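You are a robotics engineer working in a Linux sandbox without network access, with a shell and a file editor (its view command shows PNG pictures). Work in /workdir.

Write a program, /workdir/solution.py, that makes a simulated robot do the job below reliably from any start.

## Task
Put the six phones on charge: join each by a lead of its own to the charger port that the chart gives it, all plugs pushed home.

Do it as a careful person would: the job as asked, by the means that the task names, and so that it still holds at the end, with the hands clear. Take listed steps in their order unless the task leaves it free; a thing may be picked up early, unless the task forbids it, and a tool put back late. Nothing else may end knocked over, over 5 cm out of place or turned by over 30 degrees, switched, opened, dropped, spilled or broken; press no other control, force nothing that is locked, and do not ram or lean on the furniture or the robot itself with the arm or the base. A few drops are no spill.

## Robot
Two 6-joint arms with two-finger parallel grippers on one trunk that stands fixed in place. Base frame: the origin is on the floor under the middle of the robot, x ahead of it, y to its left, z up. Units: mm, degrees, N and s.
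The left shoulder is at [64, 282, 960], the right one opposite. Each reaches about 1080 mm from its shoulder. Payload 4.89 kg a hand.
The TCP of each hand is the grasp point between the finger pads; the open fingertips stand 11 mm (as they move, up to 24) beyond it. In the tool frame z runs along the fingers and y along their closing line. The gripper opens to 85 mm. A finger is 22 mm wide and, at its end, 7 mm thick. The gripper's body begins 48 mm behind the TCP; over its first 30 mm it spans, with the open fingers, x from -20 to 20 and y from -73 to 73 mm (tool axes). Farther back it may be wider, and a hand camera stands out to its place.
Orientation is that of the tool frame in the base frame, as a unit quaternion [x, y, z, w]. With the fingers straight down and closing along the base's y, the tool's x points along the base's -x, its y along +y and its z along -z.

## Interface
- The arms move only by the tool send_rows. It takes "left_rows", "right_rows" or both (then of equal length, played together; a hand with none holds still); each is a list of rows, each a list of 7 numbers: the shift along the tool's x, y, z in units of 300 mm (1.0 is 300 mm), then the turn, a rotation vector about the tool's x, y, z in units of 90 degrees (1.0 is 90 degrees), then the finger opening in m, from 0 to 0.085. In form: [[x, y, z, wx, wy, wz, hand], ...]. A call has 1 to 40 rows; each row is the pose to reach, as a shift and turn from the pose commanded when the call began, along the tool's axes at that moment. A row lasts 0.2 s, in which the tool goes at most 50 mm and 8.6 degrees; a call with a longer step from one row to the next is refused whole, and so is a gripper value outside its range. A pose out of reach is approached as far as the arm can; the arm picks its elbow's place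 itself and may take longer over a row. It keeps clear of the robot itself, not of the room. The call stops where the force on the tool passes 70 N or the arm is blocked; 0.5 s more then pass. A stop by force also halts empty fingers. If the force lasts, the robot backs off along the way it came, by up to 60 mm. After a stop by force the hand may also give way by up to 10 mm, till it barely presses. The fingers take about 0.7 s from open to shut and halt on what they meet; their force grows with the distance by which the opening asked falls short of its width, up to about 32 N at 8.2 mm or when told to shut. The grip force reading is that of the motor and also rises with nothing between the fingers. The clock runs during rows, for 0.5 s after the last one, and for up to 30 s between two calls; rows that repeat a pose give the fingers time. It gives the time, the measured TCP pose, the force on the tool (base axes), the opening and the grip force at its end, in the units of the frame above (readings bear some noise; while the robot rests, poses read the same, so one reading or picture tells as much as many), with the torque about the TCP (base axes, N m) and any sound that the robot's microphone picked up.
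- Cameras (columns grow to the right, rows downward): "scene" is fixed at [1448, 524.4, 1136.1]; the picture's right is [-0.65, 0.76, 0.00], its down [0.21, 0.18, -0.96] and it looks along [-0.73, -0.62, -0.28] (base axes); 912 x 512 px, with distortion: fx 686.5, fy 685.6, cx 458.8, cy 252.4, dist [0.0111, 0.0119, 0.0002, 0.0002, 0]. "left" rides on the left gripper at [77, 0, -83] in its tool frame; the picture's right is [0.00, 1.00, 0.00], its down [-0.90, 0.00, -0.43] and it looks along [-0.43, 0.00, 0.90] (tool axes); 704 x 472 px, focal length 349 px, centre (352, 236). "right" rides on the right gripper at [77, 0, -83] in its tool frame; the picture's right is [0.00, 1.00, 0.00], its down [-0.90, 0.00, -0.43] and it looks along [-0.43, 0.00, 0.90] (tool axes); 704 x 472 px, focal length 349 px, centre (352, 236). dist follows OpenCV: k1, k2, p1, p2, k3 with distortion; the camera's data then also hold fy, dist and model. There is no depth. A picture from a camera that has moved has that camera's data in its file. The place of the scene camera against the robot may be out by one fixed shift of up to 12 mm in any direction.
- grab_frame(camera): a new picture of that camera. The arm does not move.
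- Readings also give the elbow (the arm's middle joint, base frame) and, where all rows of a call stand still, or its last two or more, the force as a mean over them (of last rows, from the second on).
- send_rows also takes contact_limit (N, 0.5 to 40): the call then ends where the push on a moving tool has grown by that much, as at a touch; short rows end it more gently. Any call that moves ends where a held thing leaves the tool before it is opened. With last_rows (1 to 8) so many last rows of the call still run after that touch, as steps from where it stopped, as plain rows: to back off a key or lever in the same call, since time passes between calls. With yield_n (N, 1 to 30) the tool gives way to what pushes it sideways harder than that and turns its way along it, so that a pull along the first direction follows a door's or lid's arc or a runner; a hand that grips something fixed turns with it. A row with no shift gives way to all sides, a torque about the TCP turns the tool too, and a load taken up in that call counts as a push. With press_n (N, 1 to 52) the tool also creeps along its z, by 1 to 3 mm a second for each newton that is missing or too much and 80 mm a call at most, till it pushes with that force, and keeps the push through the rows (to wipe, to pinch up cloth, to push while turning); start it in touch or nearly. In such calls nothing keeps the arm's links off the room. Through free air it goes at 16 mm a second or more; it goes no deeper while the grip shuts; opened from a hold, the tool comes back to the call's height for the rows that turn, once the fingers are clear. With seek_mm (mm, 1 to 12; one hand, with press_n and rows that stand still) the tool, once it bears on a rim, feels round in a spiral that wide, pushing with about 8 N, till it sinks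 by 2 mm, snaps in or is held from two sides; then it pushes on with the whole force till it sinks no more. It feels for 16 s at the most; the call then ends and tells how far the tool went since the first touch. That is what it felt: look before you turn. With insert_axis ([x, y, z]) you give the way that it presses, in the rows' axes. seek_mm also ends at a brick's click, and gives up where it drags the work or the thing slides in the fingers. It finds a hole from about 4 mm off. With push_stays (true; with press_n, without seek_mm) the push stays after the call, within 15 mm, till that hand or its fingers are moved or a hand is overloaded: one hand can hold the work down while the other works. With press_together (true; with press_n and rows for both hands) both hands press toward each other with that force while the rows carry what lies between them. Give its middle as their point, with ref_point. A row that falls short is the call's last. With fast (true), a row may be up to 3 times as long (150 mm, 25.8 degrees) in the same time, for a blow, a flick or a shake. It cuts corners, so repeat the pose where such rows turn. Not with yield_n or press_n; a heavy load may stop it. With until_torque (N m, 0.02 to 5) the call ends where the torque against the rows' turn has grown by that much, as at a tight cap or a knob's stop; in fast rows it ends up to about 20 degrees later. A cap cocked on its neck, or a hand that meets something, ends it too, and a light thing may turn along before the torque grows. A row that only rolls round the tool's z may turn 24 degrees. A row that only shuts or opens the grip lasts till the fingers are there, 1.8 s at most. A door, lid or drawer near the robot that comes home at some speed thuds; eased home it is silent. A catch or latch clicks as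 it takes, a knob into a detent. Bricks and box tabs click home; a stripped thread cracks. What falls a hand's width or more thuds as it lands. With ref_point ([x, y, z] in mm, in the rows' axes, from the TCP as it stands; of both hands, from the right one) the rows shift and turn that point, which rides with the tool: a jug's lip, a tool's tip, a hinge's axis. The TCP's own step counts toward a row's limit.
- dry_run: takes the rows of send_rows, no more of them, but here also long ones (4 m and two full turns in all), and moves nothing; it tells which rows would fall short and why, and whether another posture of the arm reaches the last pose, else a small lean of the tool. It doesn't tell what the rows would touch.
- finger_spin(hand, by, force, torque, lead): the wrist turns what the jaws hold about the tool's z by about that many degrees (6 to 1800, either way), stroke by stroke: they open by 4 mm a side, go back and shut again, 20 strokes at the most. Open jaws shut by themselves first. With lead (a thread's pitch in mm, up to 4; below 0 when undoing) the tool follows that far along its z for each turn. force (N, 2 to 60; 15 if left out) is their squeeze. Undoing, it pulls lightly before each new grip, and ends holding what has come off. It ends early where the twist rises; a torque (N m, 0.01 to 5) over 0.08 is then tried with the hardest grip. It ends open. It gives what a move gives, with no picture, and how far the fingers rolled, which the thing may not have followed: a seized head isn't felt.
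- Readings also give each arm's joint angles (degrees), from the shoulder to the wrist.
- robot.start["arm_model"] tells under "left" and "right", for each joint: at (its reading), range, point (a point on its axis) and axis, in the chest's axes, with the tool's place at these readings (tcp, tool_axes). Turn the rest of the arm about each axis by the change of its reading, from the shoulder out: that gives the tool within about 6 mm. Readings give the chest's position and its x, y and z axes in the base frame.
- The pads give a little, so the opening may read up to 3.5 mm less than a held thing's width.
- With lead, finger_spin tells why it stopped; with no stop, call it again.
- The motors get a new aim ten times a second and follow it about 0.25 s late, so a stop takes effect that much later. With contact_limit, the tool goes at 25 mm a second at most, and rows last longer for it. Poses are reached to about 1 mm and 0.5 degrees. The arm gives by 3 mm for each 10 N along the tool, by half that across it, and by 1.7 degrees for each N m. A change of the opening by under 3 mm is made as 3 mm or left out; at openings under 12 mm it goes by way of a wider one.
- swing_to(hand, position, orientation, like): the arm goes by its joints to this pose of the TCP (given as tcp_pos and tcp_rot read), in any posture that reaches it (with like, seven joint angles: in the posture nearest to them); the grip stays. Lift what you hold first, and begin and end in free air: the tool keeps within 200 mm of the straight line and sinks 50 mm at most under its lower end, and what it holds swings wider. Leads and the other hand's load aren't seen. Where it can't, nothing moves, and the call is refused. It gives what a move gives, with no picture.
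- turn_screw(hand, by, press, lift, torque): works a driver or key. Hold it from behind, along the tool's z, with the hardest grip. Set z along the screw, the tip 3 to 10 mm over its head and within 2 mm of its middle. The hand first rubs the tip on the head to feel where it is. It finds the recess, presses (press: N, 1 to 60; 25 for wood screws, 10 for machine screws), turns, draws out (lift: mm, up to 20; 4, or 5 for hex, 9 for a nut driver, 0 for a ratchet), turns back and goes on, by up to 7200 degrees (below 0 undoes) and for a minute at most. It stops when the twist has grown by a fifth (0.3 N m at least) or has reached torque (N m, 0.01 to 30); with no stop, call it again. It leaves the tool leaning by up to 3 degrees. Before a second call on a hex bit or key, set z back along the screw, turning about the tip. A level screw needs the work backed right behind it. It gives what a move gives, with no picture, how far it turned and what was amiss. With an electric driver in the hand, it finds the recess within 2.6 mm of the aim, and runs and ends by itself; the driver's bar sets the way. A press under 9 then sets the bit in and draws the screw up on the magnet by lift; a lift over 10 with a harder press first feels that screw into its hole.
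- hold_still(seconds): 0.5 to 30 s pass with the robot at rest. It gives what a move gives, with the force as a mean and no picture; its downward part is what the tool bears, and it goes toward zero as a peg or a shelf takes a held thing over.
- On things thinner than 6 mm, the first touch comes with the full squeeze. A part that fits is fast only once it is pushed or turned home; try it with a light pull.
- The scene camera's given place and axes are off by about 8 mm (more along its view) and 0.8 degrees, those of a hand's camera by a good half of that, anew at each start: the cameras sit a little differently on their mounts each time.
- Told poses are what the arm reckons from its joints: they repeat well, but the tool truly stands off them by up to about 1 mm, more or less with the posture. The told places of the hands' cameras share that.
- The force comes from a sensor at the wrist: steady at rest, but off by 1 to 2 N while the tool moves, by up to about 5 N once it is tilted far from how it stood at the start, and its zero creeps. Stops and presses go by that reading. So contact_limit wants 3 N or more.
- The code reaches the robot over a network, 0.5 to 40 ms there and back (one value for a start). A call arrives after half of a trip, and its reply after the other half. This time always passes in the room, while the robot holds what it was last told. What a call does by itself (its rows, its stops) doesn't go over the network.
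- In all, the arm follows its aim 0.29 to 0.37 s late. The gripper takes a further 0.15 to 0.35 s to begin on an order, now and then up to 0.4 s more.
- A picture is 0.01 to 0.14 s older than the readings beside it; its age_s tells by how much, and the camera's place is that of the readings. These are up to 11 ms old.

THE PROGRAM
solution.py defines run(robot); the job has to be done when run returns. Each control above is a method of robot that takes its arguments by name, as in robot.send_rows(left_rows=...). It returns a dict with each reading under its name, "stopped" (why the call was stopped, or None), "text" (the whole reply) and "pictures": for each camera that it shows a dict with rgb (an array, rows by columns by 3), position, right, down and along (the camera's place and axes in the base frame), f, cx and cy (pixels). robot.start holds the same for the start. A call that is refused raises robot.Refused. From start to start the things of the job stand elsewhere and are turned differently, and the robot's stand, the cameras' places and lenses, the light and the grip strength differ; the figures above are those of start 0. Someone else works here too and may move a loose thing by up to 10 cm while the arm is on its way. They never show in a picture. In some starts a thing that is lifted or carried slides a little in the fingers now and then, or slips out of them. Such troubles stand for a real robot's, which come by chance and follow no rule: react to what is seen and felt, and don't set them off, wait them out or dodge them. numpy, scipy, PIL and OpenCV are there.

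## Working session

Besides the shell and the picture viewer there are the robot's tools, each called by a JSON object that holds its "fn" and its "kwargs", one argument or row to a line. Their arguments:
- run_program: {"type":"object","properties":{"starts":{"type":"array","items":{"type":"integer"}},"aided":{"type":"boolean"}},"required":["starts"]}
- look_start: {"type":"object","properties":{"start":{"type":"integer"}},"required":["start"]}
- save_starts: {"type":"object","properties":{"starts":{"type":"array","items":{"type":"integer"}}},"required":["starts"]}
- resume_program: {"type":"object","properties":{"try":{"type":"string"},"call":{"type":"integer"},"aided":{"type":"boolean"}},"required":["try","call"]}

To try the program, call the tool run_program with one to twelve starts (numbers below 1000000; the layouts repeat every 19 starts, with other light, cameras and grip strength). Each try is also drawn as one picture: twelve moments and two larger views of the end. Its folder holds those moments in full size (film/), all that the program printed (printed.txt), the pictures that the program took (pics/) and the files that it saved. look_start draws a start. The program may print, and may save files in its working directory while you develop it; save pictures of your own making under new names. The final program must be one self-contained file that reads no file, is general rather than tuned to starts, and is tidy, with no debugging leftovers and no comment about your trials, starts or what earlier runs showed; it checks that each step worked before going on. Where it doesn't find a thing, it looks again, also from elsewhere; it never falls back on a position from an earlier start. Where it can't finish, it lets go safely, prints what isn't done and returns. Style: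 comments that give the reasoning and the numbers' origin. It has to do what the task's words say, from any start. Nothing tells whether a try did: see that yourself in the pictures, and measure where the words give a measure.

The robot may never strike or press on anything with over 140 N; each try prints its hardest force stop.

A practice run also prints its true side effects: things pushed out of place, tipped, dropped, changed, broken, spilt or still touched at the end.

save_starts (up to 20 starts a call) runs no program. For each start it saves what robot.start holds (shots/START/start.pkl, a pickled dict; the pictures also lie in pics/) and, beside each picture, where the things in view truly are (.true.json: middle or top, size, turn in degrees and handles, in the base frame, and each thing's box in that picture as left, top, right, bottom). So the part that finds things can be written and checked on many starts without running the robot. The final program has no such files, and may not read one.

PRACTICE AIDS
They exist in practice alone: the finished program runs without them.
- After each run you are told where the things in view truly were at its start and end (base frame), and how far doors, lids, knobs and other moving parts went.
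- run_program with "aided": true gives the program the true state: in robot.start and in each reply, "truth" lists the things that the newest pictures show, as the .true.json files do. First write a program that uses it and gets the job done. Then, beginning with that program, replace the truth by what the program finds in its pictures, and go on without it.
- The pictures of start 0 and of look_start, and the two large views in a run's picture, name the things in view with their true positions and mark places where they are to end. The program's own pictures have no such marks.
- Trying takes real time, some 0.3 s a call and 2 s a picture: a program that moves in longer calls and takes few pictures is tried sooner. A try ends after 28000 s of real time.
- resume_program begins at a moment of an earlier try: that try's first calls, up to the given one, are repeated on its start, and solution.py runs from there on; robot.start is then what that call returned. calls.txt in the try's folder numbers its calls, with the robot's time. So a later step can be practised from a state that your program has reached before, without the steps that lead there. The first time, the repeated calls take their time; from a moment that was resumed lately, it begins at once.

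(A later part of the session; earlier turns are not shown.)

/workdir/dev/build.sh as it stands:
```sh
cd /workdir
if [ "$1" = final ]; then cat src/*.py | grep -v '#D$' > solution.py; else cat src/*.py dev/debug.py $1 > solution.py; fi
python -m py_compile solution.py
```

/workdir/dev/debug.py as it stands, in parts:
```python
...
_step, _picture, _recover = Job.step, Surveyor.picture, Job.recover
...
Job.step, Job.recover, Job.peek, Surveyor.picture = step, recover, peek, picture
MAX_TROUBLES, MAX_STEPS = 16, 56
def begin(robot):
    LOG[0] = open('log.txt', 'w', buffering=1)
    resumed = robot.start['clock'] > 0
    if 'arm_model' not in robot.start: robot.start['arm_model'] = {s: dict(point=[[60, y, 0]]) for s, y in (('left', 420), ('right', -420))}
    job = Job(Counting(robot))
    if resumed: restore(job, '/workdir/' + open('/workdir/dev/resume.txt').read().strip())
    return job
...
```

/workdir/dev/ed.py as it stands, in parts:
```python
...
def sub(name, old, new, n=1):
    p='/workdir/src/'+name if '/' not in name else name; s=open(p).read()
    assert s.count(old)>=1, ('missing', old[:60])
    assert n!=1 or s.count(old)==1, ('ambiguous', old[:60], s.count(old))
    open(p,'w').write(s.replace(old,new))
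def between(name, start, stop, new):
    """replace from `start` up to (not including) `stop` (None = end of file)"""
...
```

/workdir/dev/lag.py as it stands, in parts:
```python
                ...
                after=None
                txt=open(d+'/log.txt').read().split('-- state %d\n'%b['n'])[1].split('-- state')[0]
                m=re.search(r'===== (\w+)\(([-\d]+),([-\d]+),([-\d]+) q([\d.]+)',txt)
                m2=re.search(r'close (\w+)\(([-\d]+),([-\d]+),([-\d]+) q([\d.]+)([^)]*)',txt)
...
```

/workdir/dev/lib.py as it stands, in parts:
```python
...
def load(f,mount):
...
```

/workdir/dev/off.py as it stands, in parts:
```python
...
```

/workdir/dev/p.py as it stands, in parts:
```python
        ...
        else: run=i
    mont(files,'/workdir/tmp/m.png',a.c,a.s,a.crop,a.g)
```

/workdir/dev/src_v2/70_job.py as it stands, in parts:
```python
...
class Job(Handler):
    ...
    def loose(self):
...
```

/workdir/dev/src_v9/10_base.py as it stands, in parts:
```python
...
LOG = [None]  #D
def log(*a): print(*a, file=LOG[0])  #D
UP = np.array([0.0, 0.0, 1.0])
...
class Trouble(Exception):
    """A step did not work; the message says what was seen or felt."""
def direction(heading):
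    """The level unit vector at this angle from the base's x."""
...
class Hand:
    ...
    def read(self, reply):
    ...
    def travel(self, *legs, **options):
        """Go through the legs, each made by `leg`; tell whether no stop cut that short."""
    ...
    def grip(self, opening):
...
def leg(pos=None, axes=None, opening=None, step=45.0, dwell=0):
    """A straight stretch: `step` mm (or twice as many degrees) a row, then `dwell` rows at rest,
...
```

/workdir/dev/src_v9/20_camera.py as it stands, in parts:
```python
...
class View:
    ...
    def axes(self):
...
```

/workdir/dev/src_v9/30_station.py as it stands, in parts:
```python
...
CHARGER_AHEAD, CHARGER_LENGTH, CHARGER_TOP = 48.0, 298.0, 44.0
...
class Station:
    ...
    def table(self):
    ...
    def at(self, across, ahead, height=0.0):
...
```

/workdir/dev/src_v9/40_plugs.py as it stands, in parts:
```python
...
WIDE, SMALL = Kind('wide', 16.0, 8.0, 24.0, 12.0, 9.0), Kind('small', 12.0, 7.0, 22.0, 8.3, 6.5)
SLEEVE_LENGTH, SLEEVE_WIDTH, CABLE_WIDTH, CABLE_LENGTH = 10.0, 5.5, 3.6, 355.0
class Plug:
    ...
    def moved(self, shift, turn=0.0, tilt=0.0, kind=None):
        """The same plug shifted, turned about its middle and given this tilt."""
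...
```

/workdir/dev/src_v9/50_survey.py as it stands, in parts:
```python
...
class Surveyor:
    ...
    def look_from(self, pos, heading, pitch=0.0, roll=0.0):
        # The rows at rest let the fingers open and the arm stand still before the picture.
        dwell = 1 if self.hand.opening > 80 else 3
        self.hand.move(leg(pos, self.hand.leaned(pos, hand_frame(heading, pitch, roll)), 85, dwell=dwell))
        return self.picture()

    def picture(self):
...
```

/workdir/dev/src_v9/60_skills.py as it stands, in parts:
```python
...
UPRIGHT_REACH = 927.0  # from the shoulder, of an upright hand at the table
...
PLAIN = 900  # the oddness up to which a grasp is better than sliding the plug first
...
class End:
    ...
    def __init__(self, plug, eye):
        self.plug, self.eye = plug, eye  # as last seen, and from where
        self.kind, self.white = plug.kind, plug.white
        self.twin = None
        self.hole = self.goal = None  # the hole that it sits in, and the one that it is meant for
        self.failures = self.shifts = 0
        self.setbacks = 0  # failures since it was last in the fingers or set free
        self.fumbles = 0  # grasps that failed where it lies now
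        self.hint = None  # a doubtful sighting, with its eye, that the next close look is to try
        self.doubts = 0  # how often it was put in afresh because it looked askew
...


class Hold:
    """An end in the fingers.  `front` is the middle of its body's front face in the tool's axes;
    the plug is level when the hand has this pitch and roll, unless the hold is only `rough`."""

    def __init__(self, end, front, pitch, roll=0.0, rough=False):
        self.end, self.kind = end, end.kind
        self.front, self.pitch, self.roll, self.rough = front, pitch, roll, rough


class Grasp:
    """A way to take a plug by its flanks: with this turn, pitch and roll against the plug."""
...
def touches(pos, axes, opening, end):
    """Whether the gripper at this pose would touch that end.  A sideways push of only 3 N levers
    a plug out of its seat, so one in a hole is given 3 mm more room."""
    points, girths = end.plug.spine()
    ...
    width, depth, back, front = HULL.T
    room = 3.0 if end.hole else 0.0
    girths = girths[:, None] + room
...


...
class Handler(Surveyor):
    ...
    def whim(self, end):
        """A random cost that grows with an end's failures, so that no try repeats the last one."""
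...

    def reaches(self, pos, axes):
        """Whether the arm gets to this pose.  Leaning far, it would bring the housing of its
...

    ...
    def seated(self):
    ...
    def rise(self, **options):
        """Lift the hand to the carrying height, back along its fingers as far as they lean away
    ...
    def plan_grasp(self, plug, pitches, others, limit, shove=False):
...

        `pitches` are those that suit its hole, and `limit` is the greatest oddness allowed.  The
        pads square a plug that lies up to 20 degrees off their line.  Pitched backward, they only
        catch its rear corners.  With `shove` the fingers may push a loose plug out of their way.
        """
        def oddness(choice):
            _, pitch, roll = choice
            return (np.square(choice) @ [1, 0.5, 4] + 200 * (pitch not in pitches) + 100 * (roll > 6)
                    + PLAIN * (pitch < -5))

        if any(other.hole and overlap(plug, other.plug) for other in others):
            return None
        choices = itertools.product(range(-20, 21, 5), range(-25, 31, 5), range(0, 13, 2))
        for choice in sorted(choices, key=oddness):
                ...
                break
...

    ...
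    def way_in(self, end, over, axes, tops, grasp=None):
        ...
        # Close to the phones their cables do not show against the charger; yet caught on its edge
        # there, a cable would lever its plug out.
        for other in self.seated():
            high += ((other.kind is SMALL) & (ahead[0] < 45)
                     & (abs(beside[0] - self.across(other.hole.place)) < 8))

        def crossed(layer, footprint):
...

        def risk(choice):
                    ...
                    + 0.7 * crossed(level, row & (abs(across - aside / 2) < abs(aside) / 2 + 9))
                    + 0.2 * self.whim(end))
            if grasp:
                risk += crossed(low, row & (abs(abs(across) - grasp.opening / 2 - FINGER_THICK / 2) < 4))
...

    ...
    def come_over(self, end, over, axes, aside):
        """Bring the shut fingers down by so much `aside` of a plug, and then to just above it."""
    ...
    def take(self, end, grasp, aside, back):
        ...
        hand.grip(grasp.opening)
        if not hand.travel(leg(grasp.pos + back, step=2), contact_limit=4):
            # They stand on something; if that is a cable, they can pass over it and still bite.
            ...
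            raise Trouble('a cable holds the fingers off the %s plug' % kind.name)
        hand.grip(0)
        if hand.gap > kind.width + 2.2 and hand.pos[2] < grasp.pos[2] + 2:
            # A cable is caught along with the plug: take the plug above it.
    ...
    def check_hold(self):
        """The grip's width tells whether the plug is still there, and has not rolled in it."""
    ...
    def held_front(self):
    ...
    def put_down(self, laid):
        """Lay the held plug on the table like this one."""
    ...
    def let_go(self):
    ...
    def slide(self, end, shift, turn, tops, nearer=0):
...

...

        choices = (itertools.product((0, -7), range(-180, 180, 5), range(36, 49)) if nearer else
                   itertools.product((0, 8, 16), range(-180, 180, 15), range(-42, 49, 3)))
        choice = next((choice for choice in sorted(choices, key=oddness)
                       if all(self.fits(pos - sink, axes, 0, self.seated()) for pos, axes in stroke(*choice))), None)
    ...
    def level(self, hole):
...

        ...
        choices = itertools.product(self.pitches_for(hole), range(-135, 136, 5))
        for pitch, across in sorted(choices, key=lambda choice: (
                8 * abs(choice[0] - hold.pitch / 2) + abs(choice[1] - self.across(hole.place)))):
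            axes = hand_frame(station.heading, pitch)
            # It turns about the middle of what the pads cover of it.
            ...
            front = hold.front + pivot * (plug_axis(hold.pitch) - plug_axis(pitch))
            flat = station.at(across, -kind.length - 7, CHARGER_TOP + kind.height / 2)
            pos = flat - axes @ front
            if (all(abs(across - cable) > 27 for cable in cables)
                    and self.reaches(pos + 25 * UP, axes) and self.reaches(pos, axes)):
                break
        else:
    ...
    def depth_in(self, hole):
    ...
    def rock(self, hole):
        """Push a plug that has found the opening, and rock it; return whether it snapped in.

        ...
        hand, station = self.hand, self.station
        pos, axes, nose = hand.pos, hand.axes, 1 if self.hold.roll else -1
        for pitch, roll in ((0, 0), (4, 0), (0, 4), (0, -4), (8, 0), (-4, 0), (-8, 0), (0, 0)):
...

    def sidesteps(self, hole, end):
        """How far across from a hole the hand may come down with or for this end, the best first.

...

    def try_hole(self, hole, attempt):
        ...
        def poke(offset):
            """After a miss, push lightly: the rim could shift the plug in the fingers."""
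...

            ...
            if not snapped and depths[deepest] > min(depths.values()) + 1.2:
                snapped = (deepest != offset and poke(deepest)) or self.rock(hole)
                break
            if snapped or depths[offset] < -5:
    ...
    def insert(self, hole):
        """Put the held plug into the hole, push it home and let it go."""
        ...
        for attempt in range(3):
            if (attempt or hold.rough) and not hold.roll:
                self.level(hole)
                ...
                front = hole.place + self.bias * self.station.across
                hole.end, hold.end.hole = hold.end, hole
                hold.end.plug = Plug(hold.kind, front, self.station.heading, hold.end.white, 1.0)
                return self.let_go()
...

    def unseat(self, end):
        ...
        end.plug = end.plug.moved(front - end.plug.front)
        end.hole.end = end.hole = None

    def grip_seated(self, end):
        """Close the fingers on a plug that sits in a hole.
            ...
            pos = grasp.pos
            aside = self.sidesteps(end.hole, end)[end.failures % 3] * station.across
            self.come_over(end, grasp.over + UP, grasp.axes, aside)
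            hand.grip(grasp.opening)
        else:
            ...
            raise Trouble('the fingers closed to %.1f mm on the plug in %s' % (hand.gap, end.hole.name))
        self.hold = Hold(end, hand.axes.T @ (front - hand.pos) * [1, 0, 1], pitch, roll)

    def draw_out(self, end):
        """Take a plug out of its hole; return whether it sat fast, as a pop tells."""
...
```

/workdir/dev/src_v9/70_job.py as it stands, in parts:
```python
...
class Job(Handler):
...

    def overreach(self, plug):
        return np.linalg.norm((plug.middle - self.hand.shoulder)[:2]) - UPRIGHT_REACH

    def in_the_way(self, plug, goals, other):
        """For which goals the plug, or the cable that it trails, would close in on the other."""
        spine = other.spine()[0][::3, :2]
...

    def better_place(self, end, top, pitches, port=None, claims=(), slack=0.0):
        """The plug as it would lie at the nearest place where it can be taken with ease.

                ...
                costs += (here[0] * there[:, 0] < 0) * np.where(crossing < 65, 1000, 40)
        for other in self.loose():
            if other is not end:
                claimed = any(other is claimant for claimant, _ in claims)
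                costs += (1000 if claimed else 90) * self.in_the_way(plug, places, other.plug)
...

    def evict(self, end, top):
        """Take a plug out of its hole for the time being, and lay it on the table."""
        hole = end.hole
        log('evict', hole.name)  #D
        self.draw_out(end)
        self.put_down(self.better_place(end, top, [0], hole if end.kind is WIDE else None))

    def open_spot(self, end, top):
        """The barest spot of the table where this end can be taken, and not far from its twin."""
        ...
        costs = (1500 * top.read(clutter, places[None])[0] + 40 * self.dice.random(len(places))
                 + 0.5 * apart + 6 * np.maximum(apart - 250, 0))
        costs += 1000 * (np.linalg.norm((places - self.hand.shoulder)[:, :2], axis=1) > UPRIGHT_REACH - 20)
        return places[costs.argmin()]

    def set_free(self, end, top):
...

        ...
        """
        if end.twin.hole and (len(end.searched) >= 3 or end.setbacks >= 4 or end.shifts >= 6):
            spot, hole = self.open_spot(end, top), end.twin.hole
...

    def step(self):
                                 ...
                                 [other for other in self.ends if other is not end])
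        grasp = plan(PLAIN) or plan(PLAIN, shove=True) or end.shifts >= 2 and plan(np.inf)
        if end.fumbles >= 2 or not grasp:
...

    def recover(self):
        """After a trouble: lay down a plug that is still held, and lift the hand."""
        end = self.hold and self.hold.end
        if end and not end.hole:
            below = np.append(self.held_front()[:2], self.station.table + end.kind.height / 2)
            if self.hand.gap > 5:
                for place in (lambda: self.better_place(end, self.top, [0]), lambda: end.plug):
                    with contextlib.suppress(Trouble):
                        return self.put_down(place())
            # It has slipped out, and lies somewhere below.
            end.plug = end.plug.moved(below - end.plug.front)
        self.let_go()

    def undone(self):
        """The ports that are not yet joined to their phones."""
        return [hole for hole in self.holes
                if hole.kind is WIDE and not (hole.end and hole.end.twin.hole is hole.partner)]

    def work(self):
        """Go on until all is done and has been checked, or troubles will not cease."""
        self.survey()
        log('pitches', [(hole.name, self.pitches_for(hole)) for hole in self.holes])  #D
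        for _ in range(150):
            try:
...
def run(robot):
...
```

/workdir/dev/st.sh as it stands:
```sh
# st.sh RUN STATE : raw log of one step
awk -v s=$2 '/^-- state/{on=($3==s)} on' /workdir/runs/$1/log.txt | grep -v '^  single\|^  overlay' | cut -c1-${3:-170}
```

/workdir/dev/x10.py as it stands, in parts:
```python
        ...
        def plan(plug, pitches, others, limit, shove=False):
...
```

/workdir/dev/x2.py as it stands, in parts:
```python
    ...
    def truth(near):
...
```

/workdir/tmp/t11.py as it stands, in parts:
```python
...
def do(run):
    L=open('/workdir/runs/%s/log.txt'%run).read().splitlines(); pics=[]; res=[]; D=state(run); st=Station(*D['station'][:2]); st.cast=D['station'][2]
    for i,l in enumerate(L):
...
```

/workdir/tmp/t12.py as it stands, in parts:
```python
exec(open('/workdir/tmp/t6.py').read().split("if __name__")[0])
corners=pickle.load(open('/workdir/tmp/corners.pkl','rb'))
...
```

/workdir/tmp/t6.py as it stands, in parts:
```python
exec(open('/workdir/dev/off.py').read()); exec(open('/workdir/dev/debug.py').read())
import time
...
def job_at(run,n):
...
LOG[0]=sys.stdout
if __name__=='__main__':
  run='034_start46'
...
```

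```bash
cd /workdir && for x in "193 505" "202 387" "198 466" "193 577" "198 148" "206 229" "207 205" "198 80" "198 51"; do set -- $x; echo "== $x"; sh dev/st.sh 037_start$1 $2 135 | sed -n '/^take/,/^TROUBLE/p' | grep -v "^take" | tail -5; done; python - <<'EOF'
import subprocess,re
import cv2,numpy as np
ims=[]
for r,n in ((193,513),(202,393),(198,472),(193,583),(198,158),(206,235),(207,215),(198,90),(198,57),(200,175),(205,86),(206,84)):
    subprocess.run(f'python dev/p.py 037_start{r} {n} -c 1 -s 1.2 -g 0.8 --crop 200 90 500 380',shell=True,capture_output=True); im=cv2.imread('tmp/m.png'); cv2.putText(im,str(r),(5,40),0,0.7,(0,0,255),2); ims.append(im)
cv2.imwrite('tmp/m.png',np.vstack([np.hstack(ims[i:i+4]) for i in range(0,12,4)]))
EOF
```

```text
== 193 505
    r 12 aim [577.6   2.1 773.7] at [577.2   2.3 773.7] F [-1.   0.1  0.3] gap 0.0 t 999.4  
    r 1 aim [577.5   2.2 773.7] at [577.2   2.4 773.6] F [-0.8 -0.1 -0.2] gap 19.9 t 1000.7  
    r 5 aim [577.6   2.1 765.2] at [577.6   2.2 765.2] F [-0.7  0.3  0.1] gap 19.9 t 1002.4  
    r 10 aim [602.   22.9 765.2] at [583.1   6.8 765.2] F [-1.5  0.1  0.5] gap 19.9 t 1003.8 stopped in row 4 (right hand): the force o
TROUBLE a cable holds the fingers off the small plug
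== 202 387
    r 11 aim [660.7 -29.3 773.6] at [660.7 -29.2 773.8] F [ 0.  -0.7  0.2] gap 0.0 t 762.8  
    r 1 aim [660.7 -29.3 773.7] at [660.7 -29.2 773.8] F [-0.3 -0.7  0.3] gap 20.1 t 764.4  
    r 5 aim [660.7 -29.3 765.1] at [660.7 -29.  765.2] F [ 0.2 -0.9  0. ] gap 20.1 t 766.1  
    r 8 aim [665.6  -5.8 765.1] at [663.8 -16.7 765. ] F [ 0.  -0.2 -0.5] gap 20.1 t 767.8 stopped in row 6 (right hand): the force on 
TROUBLE a cable holds the fingers off the small plug
== 198 466
    r 11 aim [778.  -34.6 773.1] at [778.6 -34.7 773.2] F [0.1 1.  0.4] gap 0.0 t 923.2  
    r 1 aim [778.2 -34.7 773.1] at [778.6 -34.7 773.3] F [0.1 1.1 0.5] gap 24.0 t 924.5  
    r 5 aim [778.  -34.6 763.6] at [778.1 -34.9 763.4] F [ 0.5 -0.2  2. ] gap 24.0 t 926.2  
    r 8 aim [782.9 -15.2 763.5] at [781.8 -18.  763.5] F [ 0.4 -0.2  0.1] gap 24.0 t 928.2 stopped in row 7 (right hand): the force on 
TROUBLE a cable holds the fingers off the wide plug
== 193 577
    r 12 aim [903.2 -12.  776.6] at [903.6 -12.5 776.4] F [-0.9 -0.2  0.1] gap 0.0 t 1143.6  
    r 1 aim [903.3 -12.2 776.5] at [903.6 -12.5 776.4] F [-1.1  0.   0.1] gap 24.2 t 1145.1  
    r 5 aim [903.2 -12.  767.1] at [903.1 -11.5 767.1] F [-1.1  0.6  0.3] gap 24.2 t 1146.8  
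    r 6 aim [908.3   3.2 767.1] at [904.3  -7.  767.3] F [-1.2 -0.2  0.5] gap 24.2 t 1148.0 stopped in row 3 (right hand): the force on
TROUBLE a cable holds the fingers off the wide plug
== 198 148
    r 10 aim [907.4 -15.6 772.9] at [907.2 -16.1 772.6] F [ 1.   0.7 -0.8] gap 0.0 t 307.6  
    r 1 aim [907.3 -15.7 772.8] at [907.2 -16.1 772.6] F [ 0.9  0.5 -0.8] gap 20.0 t 308.8  
    r 5 aim [907.4 -15.6 764.4] at [907.2 -15.3 765. ] F [0.5 0.5 0.3] gap 20.0 t 310.5  
    r 6 aim [898.   -2.6 764.6] at [905.6 -13.2 764.8] F [ 0.4  0.6 -0.8] gap 20.0 t 311.6 stopped in row 3 (right hand): the force on 
TROUBLE a cable holds the fingers off the small plug
== 206 229
    r 7 aim [742.4  -5.9 807.9] at [742.3  -5.9 807.9] F [0.4 0.3 0.6] gap 0.0 t 453.4  
    r 11 aim [742.4  -5.9 772.9] at [742.3  -5.6 772.9] F [0.7 0.9 0.7] gap 0.0 t 456.3  
    r 1 aim [742.4  -5.8 772.9] at [742.3  -5.6 772.9] F [0.7 0.6 0.7] gap 20.1 t 457.8  
    r 5 aim [742.4  -5.9 764.4] at [742.5  -5.9 771.6] F [0.  0.6 0.8] gap 20.1 t 459.2 stopped in row 4 (right hand): the force on the
TROUBLE something lies beside the small plug
== 207 205
    r 9 aim [900.1 -21.6 808.8] at [900.2 -20.8 809.2] F [0.4 0.7 0.1] gap 0.0 t 416.9  
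    r 12 aim [904.  -16.1 774. ] at [904.3 -16.1 774.1] F [ 0.4 -1.   0.8] gap 0.0 t 419.9  
    r 1 aim [904.1 -16.1 774. ] at [904.2 -15.8 773.9] F [-0.6  1.5 -0.9] gap 19.6 t 421.2  
    r 5 aim [904.  -16.1 765.5] at [903.7 -15.4 771.5] F [-0.1  1.4 -0.5] gap 20.0 t 422.6 stopped in row 5 (right hand): the force on 
TROUBLE something lies beside the small plug
== 198 80
    r 7 aim [802.5 -13.1 808.1] at [802.6 -13.5 807.9] F [ 0.   0.5 -1.1] gap 0.0 t 169.4  
    r 10 aim [804.   -7.3 773.6] at [803.9  -7.3 774. ] F [-0.1 -0.2 -0.8] gap 0.0 t 172.1  
    r 1 aim [804.   -7.3 773.7] at [804.   -7.3 774.1] F [ 0.  -0.1 -0.6] gap 24.8 t 173.5  
    r 5 aim [804.   -7.3 765.1] at [804.1  -7.1 773. ] F [-0.1  0.3  0. ] gap 24.8 t 174.8 stopped in row 4 (right hand): the force on 
TROUBLE something lies beside the small plug
== 198 51
    r 1 aim [796.6   8.1 772.9] at [796.9   7.8 772.8] F [ 0.6  0.6 -0.7] gap 22.8 t 107.6  
    r 5 aim [796.5   8.2 764.5] at [796.9   8.8 767.9] F [ 0.  -0.3  1. ] gap 22.8 t 109.5 stopped in row 5 (right hand): the force on 
    r 1 aim [796.9   8.8 768.3] at [796.9   8.8 768. ] F [ 0.  -0.2  1. ] gap 22.8 t 110.3  
    r 1 aim [796.9   8.8 768. ] at [796.5   8.6 770.5] F [-1.5 -0.3  4.8] gap 0.0 t 112.0  
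TROUBLE the fingers closed to 0.0 mm on the small plug
```

View /workdir/tmp/m.png

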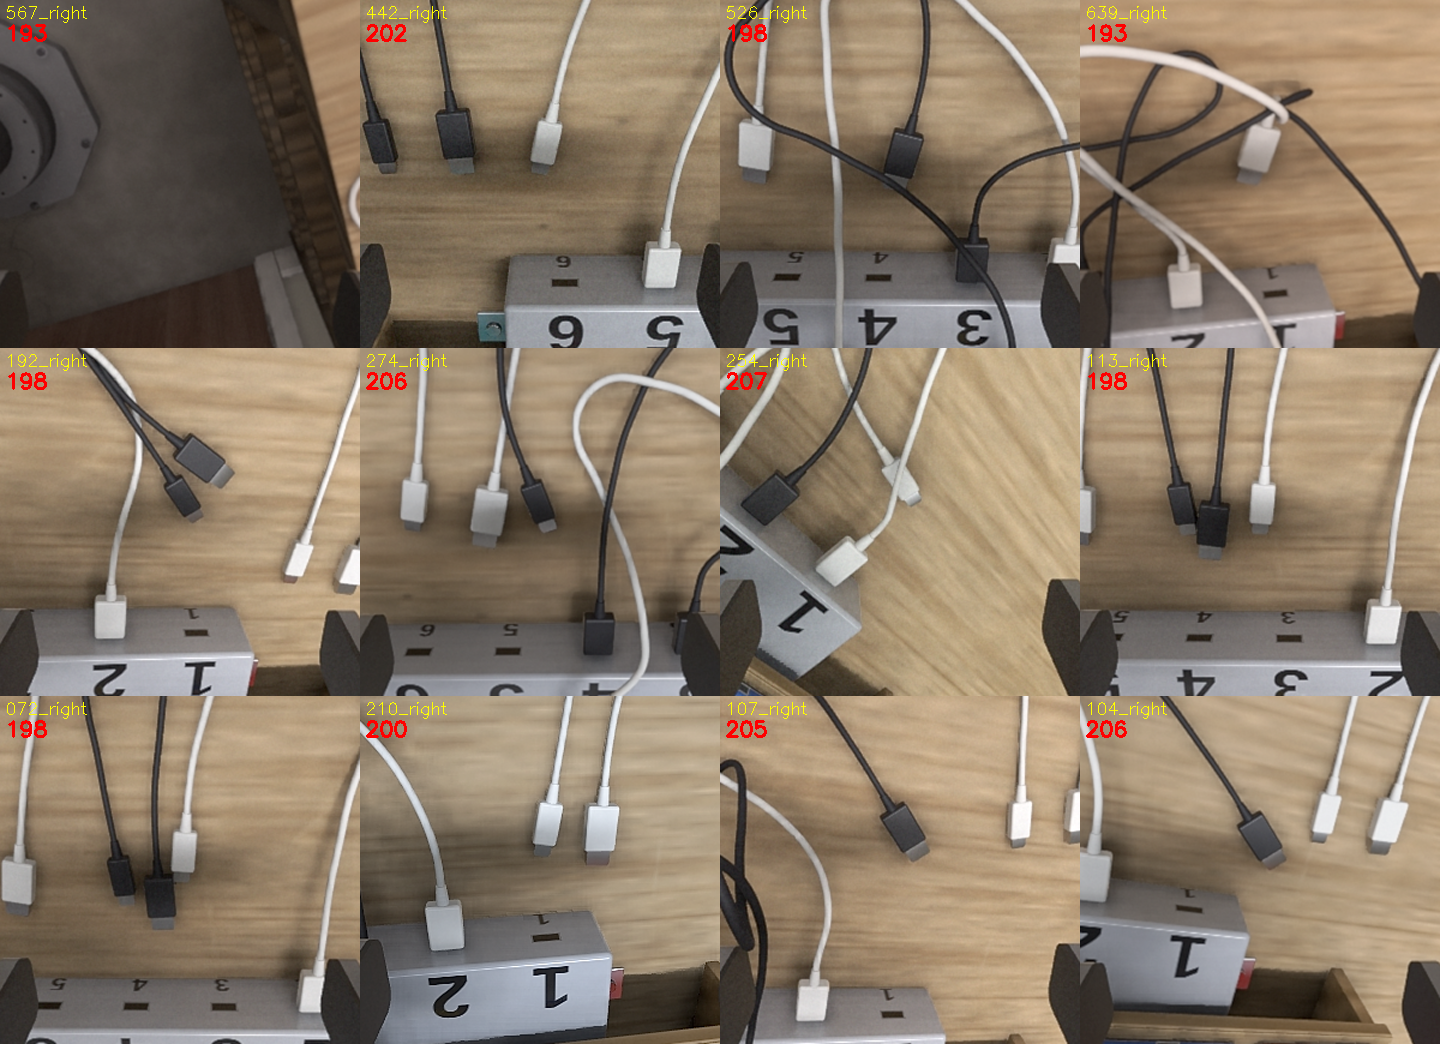

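```bash
cd /workdir && sh dev/st.sh 037_start200 899 200 | tail -8; sh dev/st.sh 037_start200 912 200; sh dev/st.sh 037_start200 914 200;  sh dev/st.sh 037_start200 915 200 | tail -8; sh dev/st.sh 037_start205 479 200 | tail -5; grep -n "" runs/037_start200/calls.txt | sed -n '908,918p' | cut -c1-400; grep -h -B2 "held up" runs/03[45]*/log.txt | cut -c1-200
```

```text
   truth small black plug [ 0.1 -0.3  0.1] 109.0 tilt 0
shift sb(727,-53,109 q0.68) to sb(730,-17,105 q0.68)
slide sb(727,-53,109 q0.68) [ 3.5 36. ] -4 near 0 hand 16 60 -42
  way 18 0 0.38 of 1.32
    r 16 aim [744.5   3.3 796.7] at [746.2  20.1 815.6] F [-0.7  1.2  3. ] gap 0.0 t 1819.3  
TROUBLE the right hand was held up at [746.  20. 816.]
    r 1 aim [746.2  20.1 815.6] at [746.   20.3 815.7] F [-0.6  1.3  3. ] gap 10.1 t 1820.6  
    r 5 aim [746.   20.3 856.2] at [744.5  18.1 848.4] F [0.3 1.4 2.4] gap 10.1 t 1822.2  
-- state 912
    r 15 aim [ 805.3   17.3 1029.4] at [745.3  17.  856. ] F [0.  2.3 3. ] gap 84.7 t 1823.6  
TROUBLE the right hand was held up at [745.  17. 856.]
    r 2 aim [745.3  17.  856.2] at [745.3  17.  855.9] F [-0.1  2.1  2.9] gap 84.7 t 1824.6  
-- state 914
    r 12 aim [ 785.3   17.3 1029.4] at [746.2  16.1 863.5] F [-0.6  1.2  2.8] gap 84.7 t 1825.4  
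TROUBLE the right hand was held up at [746.  16. 864.]
  lying sb(727,-53,110 q0.67)
   truth small black plug [-0.2 -0.4  0.1] 109.0 tilt 0
shift sb(727,-53,110 q0.67) to sb(730,-17,105 q0.67)
slide sb(727,-53,110 q0.67) [ 3.3 35.9] -5 near 0 hand 16 -90 42
  way -24 0 0.78 of 1.43
    r 16 aim [686.5 -12.1 796.7] at [684.9  13.3 855.2] F [-0.2  1.1  2.1] gap 0.0 t 1847.6  
TROUBLE the right hand was held up at [685.  13. 855.]
  picture 927
===== sw(912,-16,150 q0.48 z746.7 t0.0) for phone 5 in the rack
    r 8 aim [934.2 -72.  833.5] at [932.7 -74.  840.8] F [ 0.  -0.9 -0.3] gap 0.0 t 940.3  
TROUBLE the right hand was held up at [933. -74. 841.]
    r 1 aim [932.7 -74.  840.8] at [932.6 -73.8 841.4] F [-0.1 -0.6 -0.1] gap 9.9 t 941.8  
    r 4 aim [932.3 -73.8 855.7] at [931.1 -74.  856. ] F [ 0.  -0.8 -0.6] gap 9.9 t 943.4  
908:908 1813.3 s send_rows
909:909 1813.3 s grab_frame
910:910 1819.3 s send_rows
911:911 1820.6 s send_rows
912:912 1822.2 s send_rows
913:913 1823.6 s send_rows
914:914 1824.6 s send_rows
915:915 1825.4 s send_rows
916:916 1828.4 s send_rows
917:917 1828.5 s grab_frame
918:918 1834.6 s send_rows
===== ww(938,-56,109 q0.69) for port 1
    r 9 aim [ 911.6 -113.2  875.2] at [ 906.  -107.2  929. ] F [-0.7  0.3  0.5] gap 0.0 t 640.1  
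TROUBLE the right hand was held up at [ 906. -107.  929.]
--
    r 5 aim [854.9  -5.7 856. ] at [855.2  -5.8 855.9] F [-0.1  1.  -1.8] gap 12.0 t 1147.9  
    r 7 aim [834.8 -92.8 825.3] at [834.7 -92.8 825.3] F [-0.7  0.6  0.1] gap 0.0 t 1149.7 stopped in row 7 (right hand): the held thing left the tool; the comma 
TROUBLE the right hand was held up at [835. -93. 825.]
--
    r 6 aim [915.5 -39.3 854.6] at [915.9 -39.7 854.2] F [ 0.  -0.2  0.2] gap 16.4 t 549.5  
    r 10 aim [884.4 -98.9 825.1] at [884.2 -97.6 829.5] F [-3.3  1.7  7.7] gap 15.9 t 552.1  
TROUBLE the right hand was held up at [884. -98. 830.]
--
    r 6 aim [910.2 -42.  856.2] at [910.6 -42.  855.9] F [0.1 0.4 0. ] gap 16.4 t 479.3  
    r 10 aim [ 884.8 -101.3  827.7] at [884.2 -97.6 834.2] F [-4.8  7.2 11.8] gap 15.9 t 482.0  
TROUBLE the right hand was held up at [884. -98. 834.]
```

```bash
cd /workdir && for x in "198 80" "206 229" "198 164" "198 51"; do set -- $x; sh dev/st.sh 037_start$1 $2 420 | grep "^overview\|^take\|truth"; done; python - <<'EOF'
import pickle
for run,n in ((198,90),(206,235),(198,174),(198,57)):
    f=open('/workdir/runs/037_start%d/truth.pkl'%run,'rb')
    while True:
        k,T=pickle.load(f)
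        if k==n: break
    print(run,n,[(t['name'][:11],t['centre'],(t['yaw']-90)%360) for t in T if 'plug' in t['name'] and t['centre'][2]<755]); 
print(T[1])
EOF
```

```text
overview [ww(709,-12,80 q0.74), sw(673,-6,74 q0.75), sw(804,-9,86 q0.77), ww(1018,-45,87 q0.67), sw(978,-41,85 q0.72), wb(934,30,113 q0.70), sb(906,13,109 q0.72), wb(778,-21,82 q0.64), sb(762,-10,95 q0.58), wb(625,8,65 q0.72), sb(595,28,56 q0.73)]
   truth small white plug [0.7 0.1 1.1] 86.0 tilt 0
take sw(804,-9,85 q0.79 z741.9 t0.0) -10 10 0
overview [ww(716,-5,78 q0.75), sw(678,0,78 q0.78), sb(741,-1,110 q0.75), wb(623,-2,121 q0.74), sb(591,-23,121 q0.71)]
   truth small black plug [-0.8  1.2  1.3] 110.0 tilt 3
take sb(741,-1,110 q0.74) 0 0 0
overview [ww(709,-12,79 q0.73), sw(673,-6,74 q0.75), ww(1017,-45,86 q0.68), sw(978,-42,84 q0.73), wb(903,20,150 q0.70), sb(898,-1,131 q0.68), wb(778,-21,85 q0.58), ('?', sb(762,-10,95 q0.57), sb(763,-11,99 q0.63)), wb(625,7,65 q0.70), sb(595,28,56 q0.72)]
   truth small black plug [ 1.1 -0.2  2.1] 131.0 tilt 4
take sb(898,-0,131 q0.71 z741.9 t0.0) 0 0 6
overview [ww(708,-13,79 q0.77), sw(673,-6,74 q0.78), sw(796,5,86 q0.73), ww(1016,-45,85 q0.74), sw(978,-41,84 q0.74), wb(933,30,113 q0.75), sb(906,13,108 q0.73), wb(784,-21,94 q0.69), sb(763,-10,98 q0.70), wb(625,7,65 q0.74), sb(595,28,56 q0.72)]
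   truth small white plug [ 1.1 -0.6  1.1] 86.0 tilt 0
take sw(796,6,86 q0.77 z741.9 t0.0) -5 5 0
198 90 [('wide white ', [1014.0, -49.0, 744.0], 83.0), ('small white', [976.0, -44.0, 743.0], 83.0), ('wide black ', [935.0, 26.0, 744.0], 112.0), ('small black', [907.0, 10.0, 744.0], 108.0), ('small white', [804.0, -12.0, 743.0], 86.0), ('wide black ', [778.0, -25.0, 744.0], 82.0), ('small black', [764.0, -13.0, 743.0], 97.0), ('wide white ', [709.0, -16.0, 744.0], 80.0), ('small white', [673.0, -9.0, 743.0], 74.0)]
206 235 [('small black', [741.0, -3.0, 744.0], 110.0), ('wide white ', [714.0, -9.0, 744.0], 78.0), ('small white', [677.0, -2.0, 743.0], 78.0)]
198 174 [('wide white ', [1014.0, -49.0, 744.0], 83.0), ('small white', [976.0, -44.0, 743.0], 83.0), ('wide black ', [908.0, 18.0, 744.0], 150.0), ('small black', [901.0, -3.0, 744.0], 131.0), ('wide black ', [778.0, -24.0, 744.0], 86.0), ('small black', [764.0, -13.0, 743.0], 96.0), ('wide white ', [709.0, -16.0, 744.0], 80.0), ('small white', [673.0, -9.0, 743.0], 74.0)]
198 57 [('wide white ', [1014.0, -49.0, 744.0], 83.0), ('small white', [976.0, -44.0, 743.0], 83.0), ('wide black ', [935.0, 26.0, 744.0], 112.0), ('small black', [907.0, 10.0, 744.0], 108.0), ('small white', [797.0, 2.0, 743.0], 86.0), ('wide black ', [785.0, -25.0, 744.0], 94.0), ('small black', [765.0, -13.0, 743.0], 98.0), ('wide white ', [709.0, -16.0, 744.0], 80.0), ('small white', [673.0, -9.0, 743.0], 74.0)]
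{'name': 'wide white plug', 'centre': [1014.0, -49.0, 744.0], 'size': [16.0, 8.0, 33.0], 'yaw': 173.0, 'tilt': 90, 'foot_top_z': [740.0, 748.0]}
```

```bash
cd /workdir
python - <<'EOF'
import sys; sys.path.insert(0,'/workdir/dev')
from ed import *
# hold: where it came from
sub(K,'''    the plug is level when the hand has this pitch and roll, unless the hold is only `rough`."""

    def __init__(self, end, front, pitch, roll=0.0, rough=False):
        self.end, self.kind = end, end.kind
        self.front, self.pitch, self.roll, self.rough = front, pitch, roll, rough
''','''    the plug is level when the hand has this pitch and roll, unless the hold is only `rough`."""

    def __init__(self, end, front, pitch, roll=0.0, rough=False):
        self.end, self.kind = end, end.kind
        self.front, self.pitch, self.roll, self.rough = front, pitch, roll, rough
        self.source = end.hole  # the hole that it was taken from, if any
        self.deep = bool(roll)  # whether the fingertips stand out well beyond the plug
''')
sub(K,'''    a plug out of its seat, so one in a hole is given 3 mm more room."""''','''    a plug out of its seat, so one in a hole is given twice the room that errors of sight ask for."""''')
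sub(K,"room = 3.0 if end.hole else 0.0","room = 3.0 if end.hole else 1.5")
sub(K,'''        pads square a plug that lies up to 20 degrees off their line.  Pitched backward, they only
        catch its rear corners.  With `shove` the fingers may push a loose plug out of their way.
        """
        def oddness(choice):
            _, pitch, roll = choice
            return (np.square(choice) @ [1, 0.5, 4] + 200 * (pitch not in pitches) + 100 * (roll > 6)
                    + PLAIN * (pitch < -5))
''','''        pads square a plug that lies up to 20 degrees off their line.  Pitched backward, they only
        catch its rear corners.  Rolled far, or rolled and turned, the upper one may ride up on the
        plug and tip it over.  With `shove` the fingers may push a loose plug out of their way.
        """
        def oddness(choice):
            turn, pitch, roll = choice
            return (np.square(choice) @ [1, 0.5, 4] + 3 * abs(turn) * roll + 200 * (pitch not in pitches)
                    + 100 * (roll > 6) + PLAIN * (pitch < -5 or roll > 8))
''')
sub(K,"range(-25, 31, 5), range(0, 13, 2))","range(-20, 31, 5), range(0, 13, 2))")
# way in
sub(K,'''        # there, a cable would lever its plug out.
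        for other in self.seated():
            high += ((other.kind is SMALL) & (ahead[0] < 45)
                     & (abs(beside[0] - self.across(other.hole.place)) < 8))
''','''        # there, a cable would lever its plug out.  Each runs somewhere in a band 16 mm wide.
        for other in self.seated():
            high += 0.3 * ((other.kind is SMALL) & (ahead[0] < 45)
                           & (abs(beside[0] - self.across(other.hole.place)) < 8))
''')
sub(K,'''                    + 0.2 * self.whim(end))
''','''                    + 0.2 * (back < 0) + 0.2 * self.whim(end))
''')
between(K,"        if not hand.travel(leg(grasp.pos + back, step=2), contact_limit=4):","        hand.grip(0)\n        if hand.gap > kind.width + 2.2",
'''        # On their way along the plug the fingertips keep 1.5 mm off the table, or they would jam.
        down = grasp.pos + back + 1.5 * back.any() * UP
        if not hand.travel(leg(down, step=2), contact_limit=4):
            # They stand on something; if that is a cable, they can pass over it and still bite.
            if hand.pos[2] - grasp.pos[2] > CABLE_WIDTH + 1:
                raise Trouble('something lies beside the %s plug' % kind.name)
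            hand.travel(leg(hand.pos + (0.4 + back.any() - 0.1 * grasp.roll) * UP))
        if back.any():
            if not hand.travel(leg(np.append(grasp.pos[:2], hand.aim[2]), step=4, dwell=1), contact_limit=5):
                raise Trouble('a cable holds the fingers off the %s plug' % kind.name)
            hand.travel(leg(hand.aim - 1.5 * UP))
''')
# slide: lean far only where the reach asks for it
sub(K,'''        choices = (itertools.product((0, -7), range(-180, 180, 5), range(36, 49)) if nearer else
                   itertools.product((0, 8, 16), range(-180, 180, 15), range(-42, 49, 3)))
''','''        # Near the robot, a hand that leans far would fold the arm up against itself.
        lean = 48 if self.overreach(plug) > -60 else 24
        choices = (itertools.product((0, -7), range(-180, 180, 5), range(36, lean + 1)) if nearer else
                   itertools.product((0, 8, 16), range(-180, 180, 15), range(-lean, lean + 1, 3)))
''')
s=open('/workdir/src/'+J).read()
a='''    def overreach(self, plug):
        return np.linalg.norm((plug.middle - self.hand.shoulder)[:2]) - UPRIGHT_REACH

'''
assert a in s; sub(J,a,'')
sub(K,"    def reaches(self, pos, axes):",'''    def overreach(self, plug):
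        """By how much a plug lies beyond the reach of an upright hand."""
        return np.linalg.norm((plug.middle - self.hand.shoulder)[:2]) - UPRIGHT_REACH

    def reaches(self, pos, axes):''')
# level
sub(K,'''        for pitch, across in sorted(choices, key=lambda choice: (
                8 * abs(choice[0] - hold.pitch / 2) + abs(choice[1] - self.across(hole.place)))):
''','''
        def room(across):
            """How far this spot is from the cables that cross the charger, which may bend aside."""
            return min((abs(across - cable) for cable in cables), default=np.inf)

        for pitch, across in sorted(choices, key=lambda choice: (
                8 * abs(choice[0] - hold.pitch / 2) + abs(choice[1] - self.across(hole.place))
                + 4 * max(38 - room(choice[1]), 0))):
''')
sub(K,'''            flat = station.at(across, -kind.length - 7, CHARGER_TOP + kind.height / 2)
            pos = flat - axes @ front
            if (all(abs(across - cable) > 27 for cable in cables)
                    and self.reaches(pos + 25 * UP, axes) and self.reaches(pos, axes)):
''','''            # At the charger's front edge, the tip stays 8 mm clear of the shelf.
            flat = station.at(across, -kind.length - 2, CHARGER_TOP + kind.height / 2)
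            pos = flat - axes @ front
            if room(across) > 27 and self.reaches(pos + 25 * UP, axes) and self.reaches(pos, axes):
''')
sub(K,"nose = hand.pos, hand.axes, 1 if self.hold.roll else -1","nose = hand.pos, hand.axes, 1 if self.hold.deep else -1")
sub(K,"if (attempt or hold.rough) and not hold.roll:","if (attempt or hold.rough) and not hold.deep:")
sub(K,"    def sidesteps(self, hole, end):",'''    def grip_farther_back(self, hole):
        """If the fingers have got deeper than a plug goes, they have slid along it and bear on the
        hole's rim.  Then they take it 6 mm farther back, while its tip is held by the hole."""
        hand = self.hand
        if self.depth_in(hole) < self.hold.kind.tip_length + 1.5:
            return False
        log('  farther back')  #D
        hand.travel(leg(hand.pos, step=4, dwell=1))
        hand.grip(hand.gap + 4)
        hand.travel(leg(hand.pos + 6 * self.station.ahead, step=3, dwell=1))
        hand.grip(0)
        self.check_hold()
        return True

    def sidesteps(self, hole, end):''')
sub(K,'''                snapped = (deepest != offset and poke(deepest)) or self.rock(hole)
''','''                snapped = ((deepest != offset and poke(deepest)) or self.rock(hole)
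                           or self.grip_farther_back(hole) and self.rock(hole))
''')
sub(K,'''                hole.end, hold.end.hole = hold.end, hole
''','''                hole.end, hold.end.hole, hold.end.failures = hold.end, hole, 0
''')
sub(K,'''            aside = self.sidesteps(end.hole, end)[end.failures % 3] * station.across
            self.come_over(end, grasp.over + UP, grasp.axes, aside)
''','''            asides = [offset * station.across for offset in self.sidesteps(end.hole, end)
                      if self.reaches(grasp.over + offset * station.across + 35 * UP, grasp.axes) or not offset]
            end.failures += 1  # so that a try that fails is followed by one from another side
            self.come_over(end, grasp.over + UP, grasp.axes, asides[(end.failures - 1) % len(asides)])
''')
# job
sub(J,'''        for other in self.loose():
            if other is not end:
                claimed''','''        costs += 100 * self.wrong_side(end, places) * (np.linalg.norm(plug.middle - end.twin.plug.middle) < 90)
        for other in self.loose():
            if other is not end:
                claimed''')
sub(J,"    def better_place(self",'''    def wrong_side(self, end, places):
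        """At which of these places an end would lie crossed with its twin.

        The cables keep the bend that they were laid out with, which has the wide plug on the right
        as seen from the tips.  Against that bend, the cable tends to turn a loose plug on its edge.
        """
        right = (places - end.twin.plug.middle) @ direction(end.twin.plug.heading - 90)
        return (right if end.kind is WIDE else -right) < 0

    def better_place(self''')
sub(J,'''    def evict(self, end, top):
        """Take a plug out of its hole for the time being, and lay it on the table."""
        hole = end.hole
        log('evict', hole.name)  #D
        self.draw_out(end)
        self.put_down(self.better_place(end, top, [0], hole if end.kind is WIDE else None))
''','''    def resting_place(self, end, top):
        """How a plug that is in the fingers had best be laid on the table."""
        if not end.twin.hole:
            return self.better_place(end, top, [0])
        return end.plug.moved(self.open_spot(end, top) - end.plug.middle, self.station.heading - end.plug.heading)

    def evict(self, end, top):
        """Take a plug out of its hole for the time being, and lay it on the table."""
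        log('evict', end.hole.name)  #D
        self.draw_out(end)
        self.put_down(self.resting_place(end, top))
''')
sub(J,'''                 + 0.5 * apart + 6 * np.maximum(apart - 250, 0))
''','''                 + 0.5 * apart + 6 * np.maximum(apart - 250, 0) + 80 * self.wrong_side(end, places))
''')
sub(J,"end.shifts >= 6):","end.shifts >= 7):")
sub(J,"or end.shifts >= 2 and plan(np.inf)","or end.shifts >= 4 and plan(np.inf)")
between(J,"    def recover(self):","    def undone(self):",'''    def recover(self):
        """After a trouble: put away a plug that is still held, and lift the hand."""
        hand, hold = self.hand, self.hold
        end = hold and hold.end
        if end and not end.hole:
            below = np.append(self.held_front()[:2], self.station.table + end.kind.height / 2)
            if hold.source and hold.source is not end.goal:
                # It is safest back in its stand-in.  From its diagonal it rolls on till it is square.
                self.rise()
                hand.travel(leg(dwell=8))
                hold.roll *= abs(hand.gap - end.kind.width) > 0.5
                with contextlib.suppress(Trouble):
                    self.check_hold()
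                    return self.insert(hold.source)
            if hand.gap > 5:
                for place in (lambda: self.resting_place(end, self.top), lambda: end.plug):
                    with contextlib.suppress(Trouble):
                        return self.put_down(place())
            # It has slipped out, and lies somewhere below.
            end.plug = end.plug.moved(below - end.plug.front)
        self.let_go()

''')
EOF
sh dev/build.sh; grep -n "def open_spot" -A14 src/70_job.py
```

```text
299:    def open_spot(self, end, top):
300-        """The barest spot of the table where this end can be taken, and not far from its twin."""
301-        station = self.station
302-        places = grid(station.at(0, 0, end.kind.height / 2), station.across, station.ahead,
303-                      np.arange(-180, 110, 10), np.arange(90, 210, 10)).reshape(-1, 3)
304-        clutter = cv2.blur(np.where(top.on_table > 0, top.cover, 1).astype(np.float32), (int(70 / top.STEP),) * 2)
305-        # The twin goes back into its hole, and from 250 mm on it would drag this end along.
306-        apart = np.linalg.norm(places - end.twin.hole.place, axis=1)
307-        costs = (1500 * top.read(clutter, places[None])[0] + 40 * self.dice.random(len(places))
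308-                 + 0.5 * apart + 6 * np.maximum(apart - 250, 0) + 80 * self.wrong_side(end, places))
309-        costs += 1000 * (np.linalg.norm((places - self.hand.shoulder)[:, :2], axis=1) > UPRIGHT_REACH - 20)
310-        return places[costs.argmin()]
311-
312-    def set_free(self, end, top):
313-        """Make a plug that is lost or stuck fit to be taken; return False if there is no need.
```

```bash
cd /workdir && python - <<'EOF'
import sys; sys.path.insert(0,'/workdir/dev')
from ed import *
sub(K,'''            end.failures += 1  # so that a try that fails is followed by one from another side
            self.come_over(end, grasp.over + UP, grasp.axes, asides[(end.failures - 1) % len(asides)])
''','''            # A try that fails is followed by one from another side.
            end.fumbles += 1
            self.come_over(end, grasp.over + UP, grasp.axes, asides[(end.fumbles - 1) % len(asides)])
''')
sub(K,'''        self.hold = Hold(end, hand.axes.T @ (front - hand.pos) * [1, 0, 1], pitch, roll)
''','''        self.hold = Hold(end, hand.axes.T @ (front - hand.pos) * [1, 0, 1], pitch, roll)
        end.fumbles = 0
''')
sub(K,"self.fumbles = 0  # grasps that failed where it lies now","self.fumbles = 0  # grasps that failed where it is now")
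sub(K,"        end.hole.end = end.hole = None\n","        end.hole.end = end.hole = None\n        end.fumbles = 0\n")
sub(K,'''pitch, roll)
        end.fumbles = 0
''','''pitch, roll)
''')
sub('/workdir/dev/debug.py','MAX_TROUBLES, MAX_STEPS = 16, 56','MAX_TROUBLES, MAX_STEPS = 18, 60')
EOF
sh dev/build.sh; cat > tmp/t15.py <<'EOF'
exec(open('/workdir/tmp/t6.py').read().split("if __name__")[0])
# replay planning offline for a few states
class Stop(Exception): pass
def replay(run,n):
    j=job_at(run,n); L=open('/workdir/runs/%s/log.txt'%run).read().split('-- state %d\n'%n)[1].split('-- state')[0]
    import re
    pics=iter([int(x) for x in re.findall(r'  picture (\d+)',L)])
    j.look_from=lambda *a: load(pic(run,next(pics)),j.mount); j.truth=[]
    def stop(name):
        def f(*a,**k): print('   ->',name); raise Stop
        return f
    j.come_over=stop('come_over'); j.hand.move=stop('move')
    LOG[0]=open('/workdir/tmp/l.txt','w')
    try: _step(j)
    except (Stop,StopIteration,Trouble) as e: print(repr(e))
    LOG[0].close(); print(run,n); print(''.join(l for l in open('/workdir/tmp/l.txt') if re.match(r'=====|shift|slide|take|  way|  hemmed|close',l)))
if __name__=='__main__':
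    for a in sys.argv[1:]:
        r,n=a.split(':'); replay('037_start'+r,int(n))
EOF
python tmp/t15.py 200:165 200:251 200:284 202:161 202:179 205:80 205:248 198:80 206:229 193:124 190:200 200:899
```

```text
   -> come_over
Stop()
037_start200 165
===== sw(920,-25,81 q0.77) for phone 5 in the rack
close sw(919,-26,81 q0.78)
  way 0 0 0.45 of 0.45
take sw(919,-26,81 q0.78) 0 10 2

   -> come_over
Stop()
037_start200 251
===== ww(944,-47,117 q0.73) for port 1
close ww(943,-47,117 q0.75)
shift ww(943,-47,117 q0.75) to ww(915,-32,105 q0.75)
slide ww(943,-47,117 q0.75) [-28.   15.2] -12 near 0 hand 0 0 12
  way 0 0 0.00 of 0.00

   -> come_over
Stop()
037_start200 284
===== ww(926,-49,108 q0.75) for port 1
close ww(926,-48,108 q0.77)
  way 6 0 0.35 of 0.64
take ww(926,-48,108 q0.77) 0 10 6

   -> come_over
Stop()
037_start202 161
===== ww(944,-57,118 q0.69) for port 1
close ww(943,-56,117 q0.71)
shift ww(943,-56,117 q0.71) to ww(919,-43,105 q0.71)
slide ww(943,-56,117 q0.71) [-23.6  13.6] -12 near 0 hand 0 -15 12
  way 0 0 0.00 of 0.00

   -> come_over
Stop()
037_start202 179
===== ww(920,-46,109 q0.80) for port 1
close ww(918,-45,109 q0.79)
  way -30 0 0.53 of 1.10
take ww(918,-45,109 q0.79) 0 10 4

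   -> come_over
Stop()
037_start205 80
===== wb(905,32,131 q0.74) for port 3
close wb(905,32,130 q0.75)
  way 0 4 0.06 of 0.03
take wb(905,32,130 q0.75) 0 -5 8

   -> come_over
Stop()
037_start205 248
===== ww(966,-29,139 q0.75) for port 1
close ww(968,-29,138 q0.79)
shift ww(968,-29,138 q0.79) to ww(915,-32,105 q0.79)
slide ww(968,-29,138 q0.79) [-52.6  -3.1] -34 near 0 hand 0 -15 18
  way 0 0 0.00 of 0.00

   -> come_over
Stop()
037_start198 80
===== sw(804,-9,86 q0.77) for phone 3 in the rack
close sw(804,-9,85 q0.79 z741.9 t0.0)
  way 0 0 0.23 of 0.08
take sw(804,-9,85 q0.79 z741.9 t0.0) -10 15 0

   -> come_over
Stop()
037_start206 229
===== sb(741,-1,110 q0.75) for phone 4 in the rack
close sb(741,-1,110 q0.74)
  way 0 -12 0.35 of 0.05
take sb(741,-1,110 q0.74) 0 0 0

   -> come_over
Stop()
037_start193 124
===== sw(912,-46,128 q0.63) for phone 5 in the rack
close sw(911,-46,127 q0.72)
shift sw(911,-46,127 q0.72) to sw(901,-32,105 q0.72)
shift ww(905,-11,104 q0.60) to ww(876,23,104 q0.60)
close ww(905,-11,103 q0.63)
slide ww(905,-11,103 q0.63) [-28.8  34.6] 1 near 0 hand 0 0 6
  way 0 0 0.01 of 0.01

   -> come_over
Stop()
037_start190 200
===== ww(947,-48,131 q0.76) for port 1
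close ww(946,-46,131 q0.78)
shift ww(946,-46,131 q0.78) to ww(921,-43,105 q0.78)
slide ww(946,-46,131 q0.78) [-25.3   3.4] -26 near 0 hand 0 -15 12
  way 0 0 0.00 of 0.00

Trouble('the small plug at [727. -53. 743.] is out of reach')
037_start200 899
===== sb(727,-53,109 q0.72) for phone 4 in the rack
close sb(726,-53,107 q0.56)
shift sb(727,-53,109 q0.68) to sb(730,-17,105 q0.68)
```

```bash
cd /workdir; rm -rf dev/src_v10; cp -r src dev/src_v10
```

```text
(no output)
```

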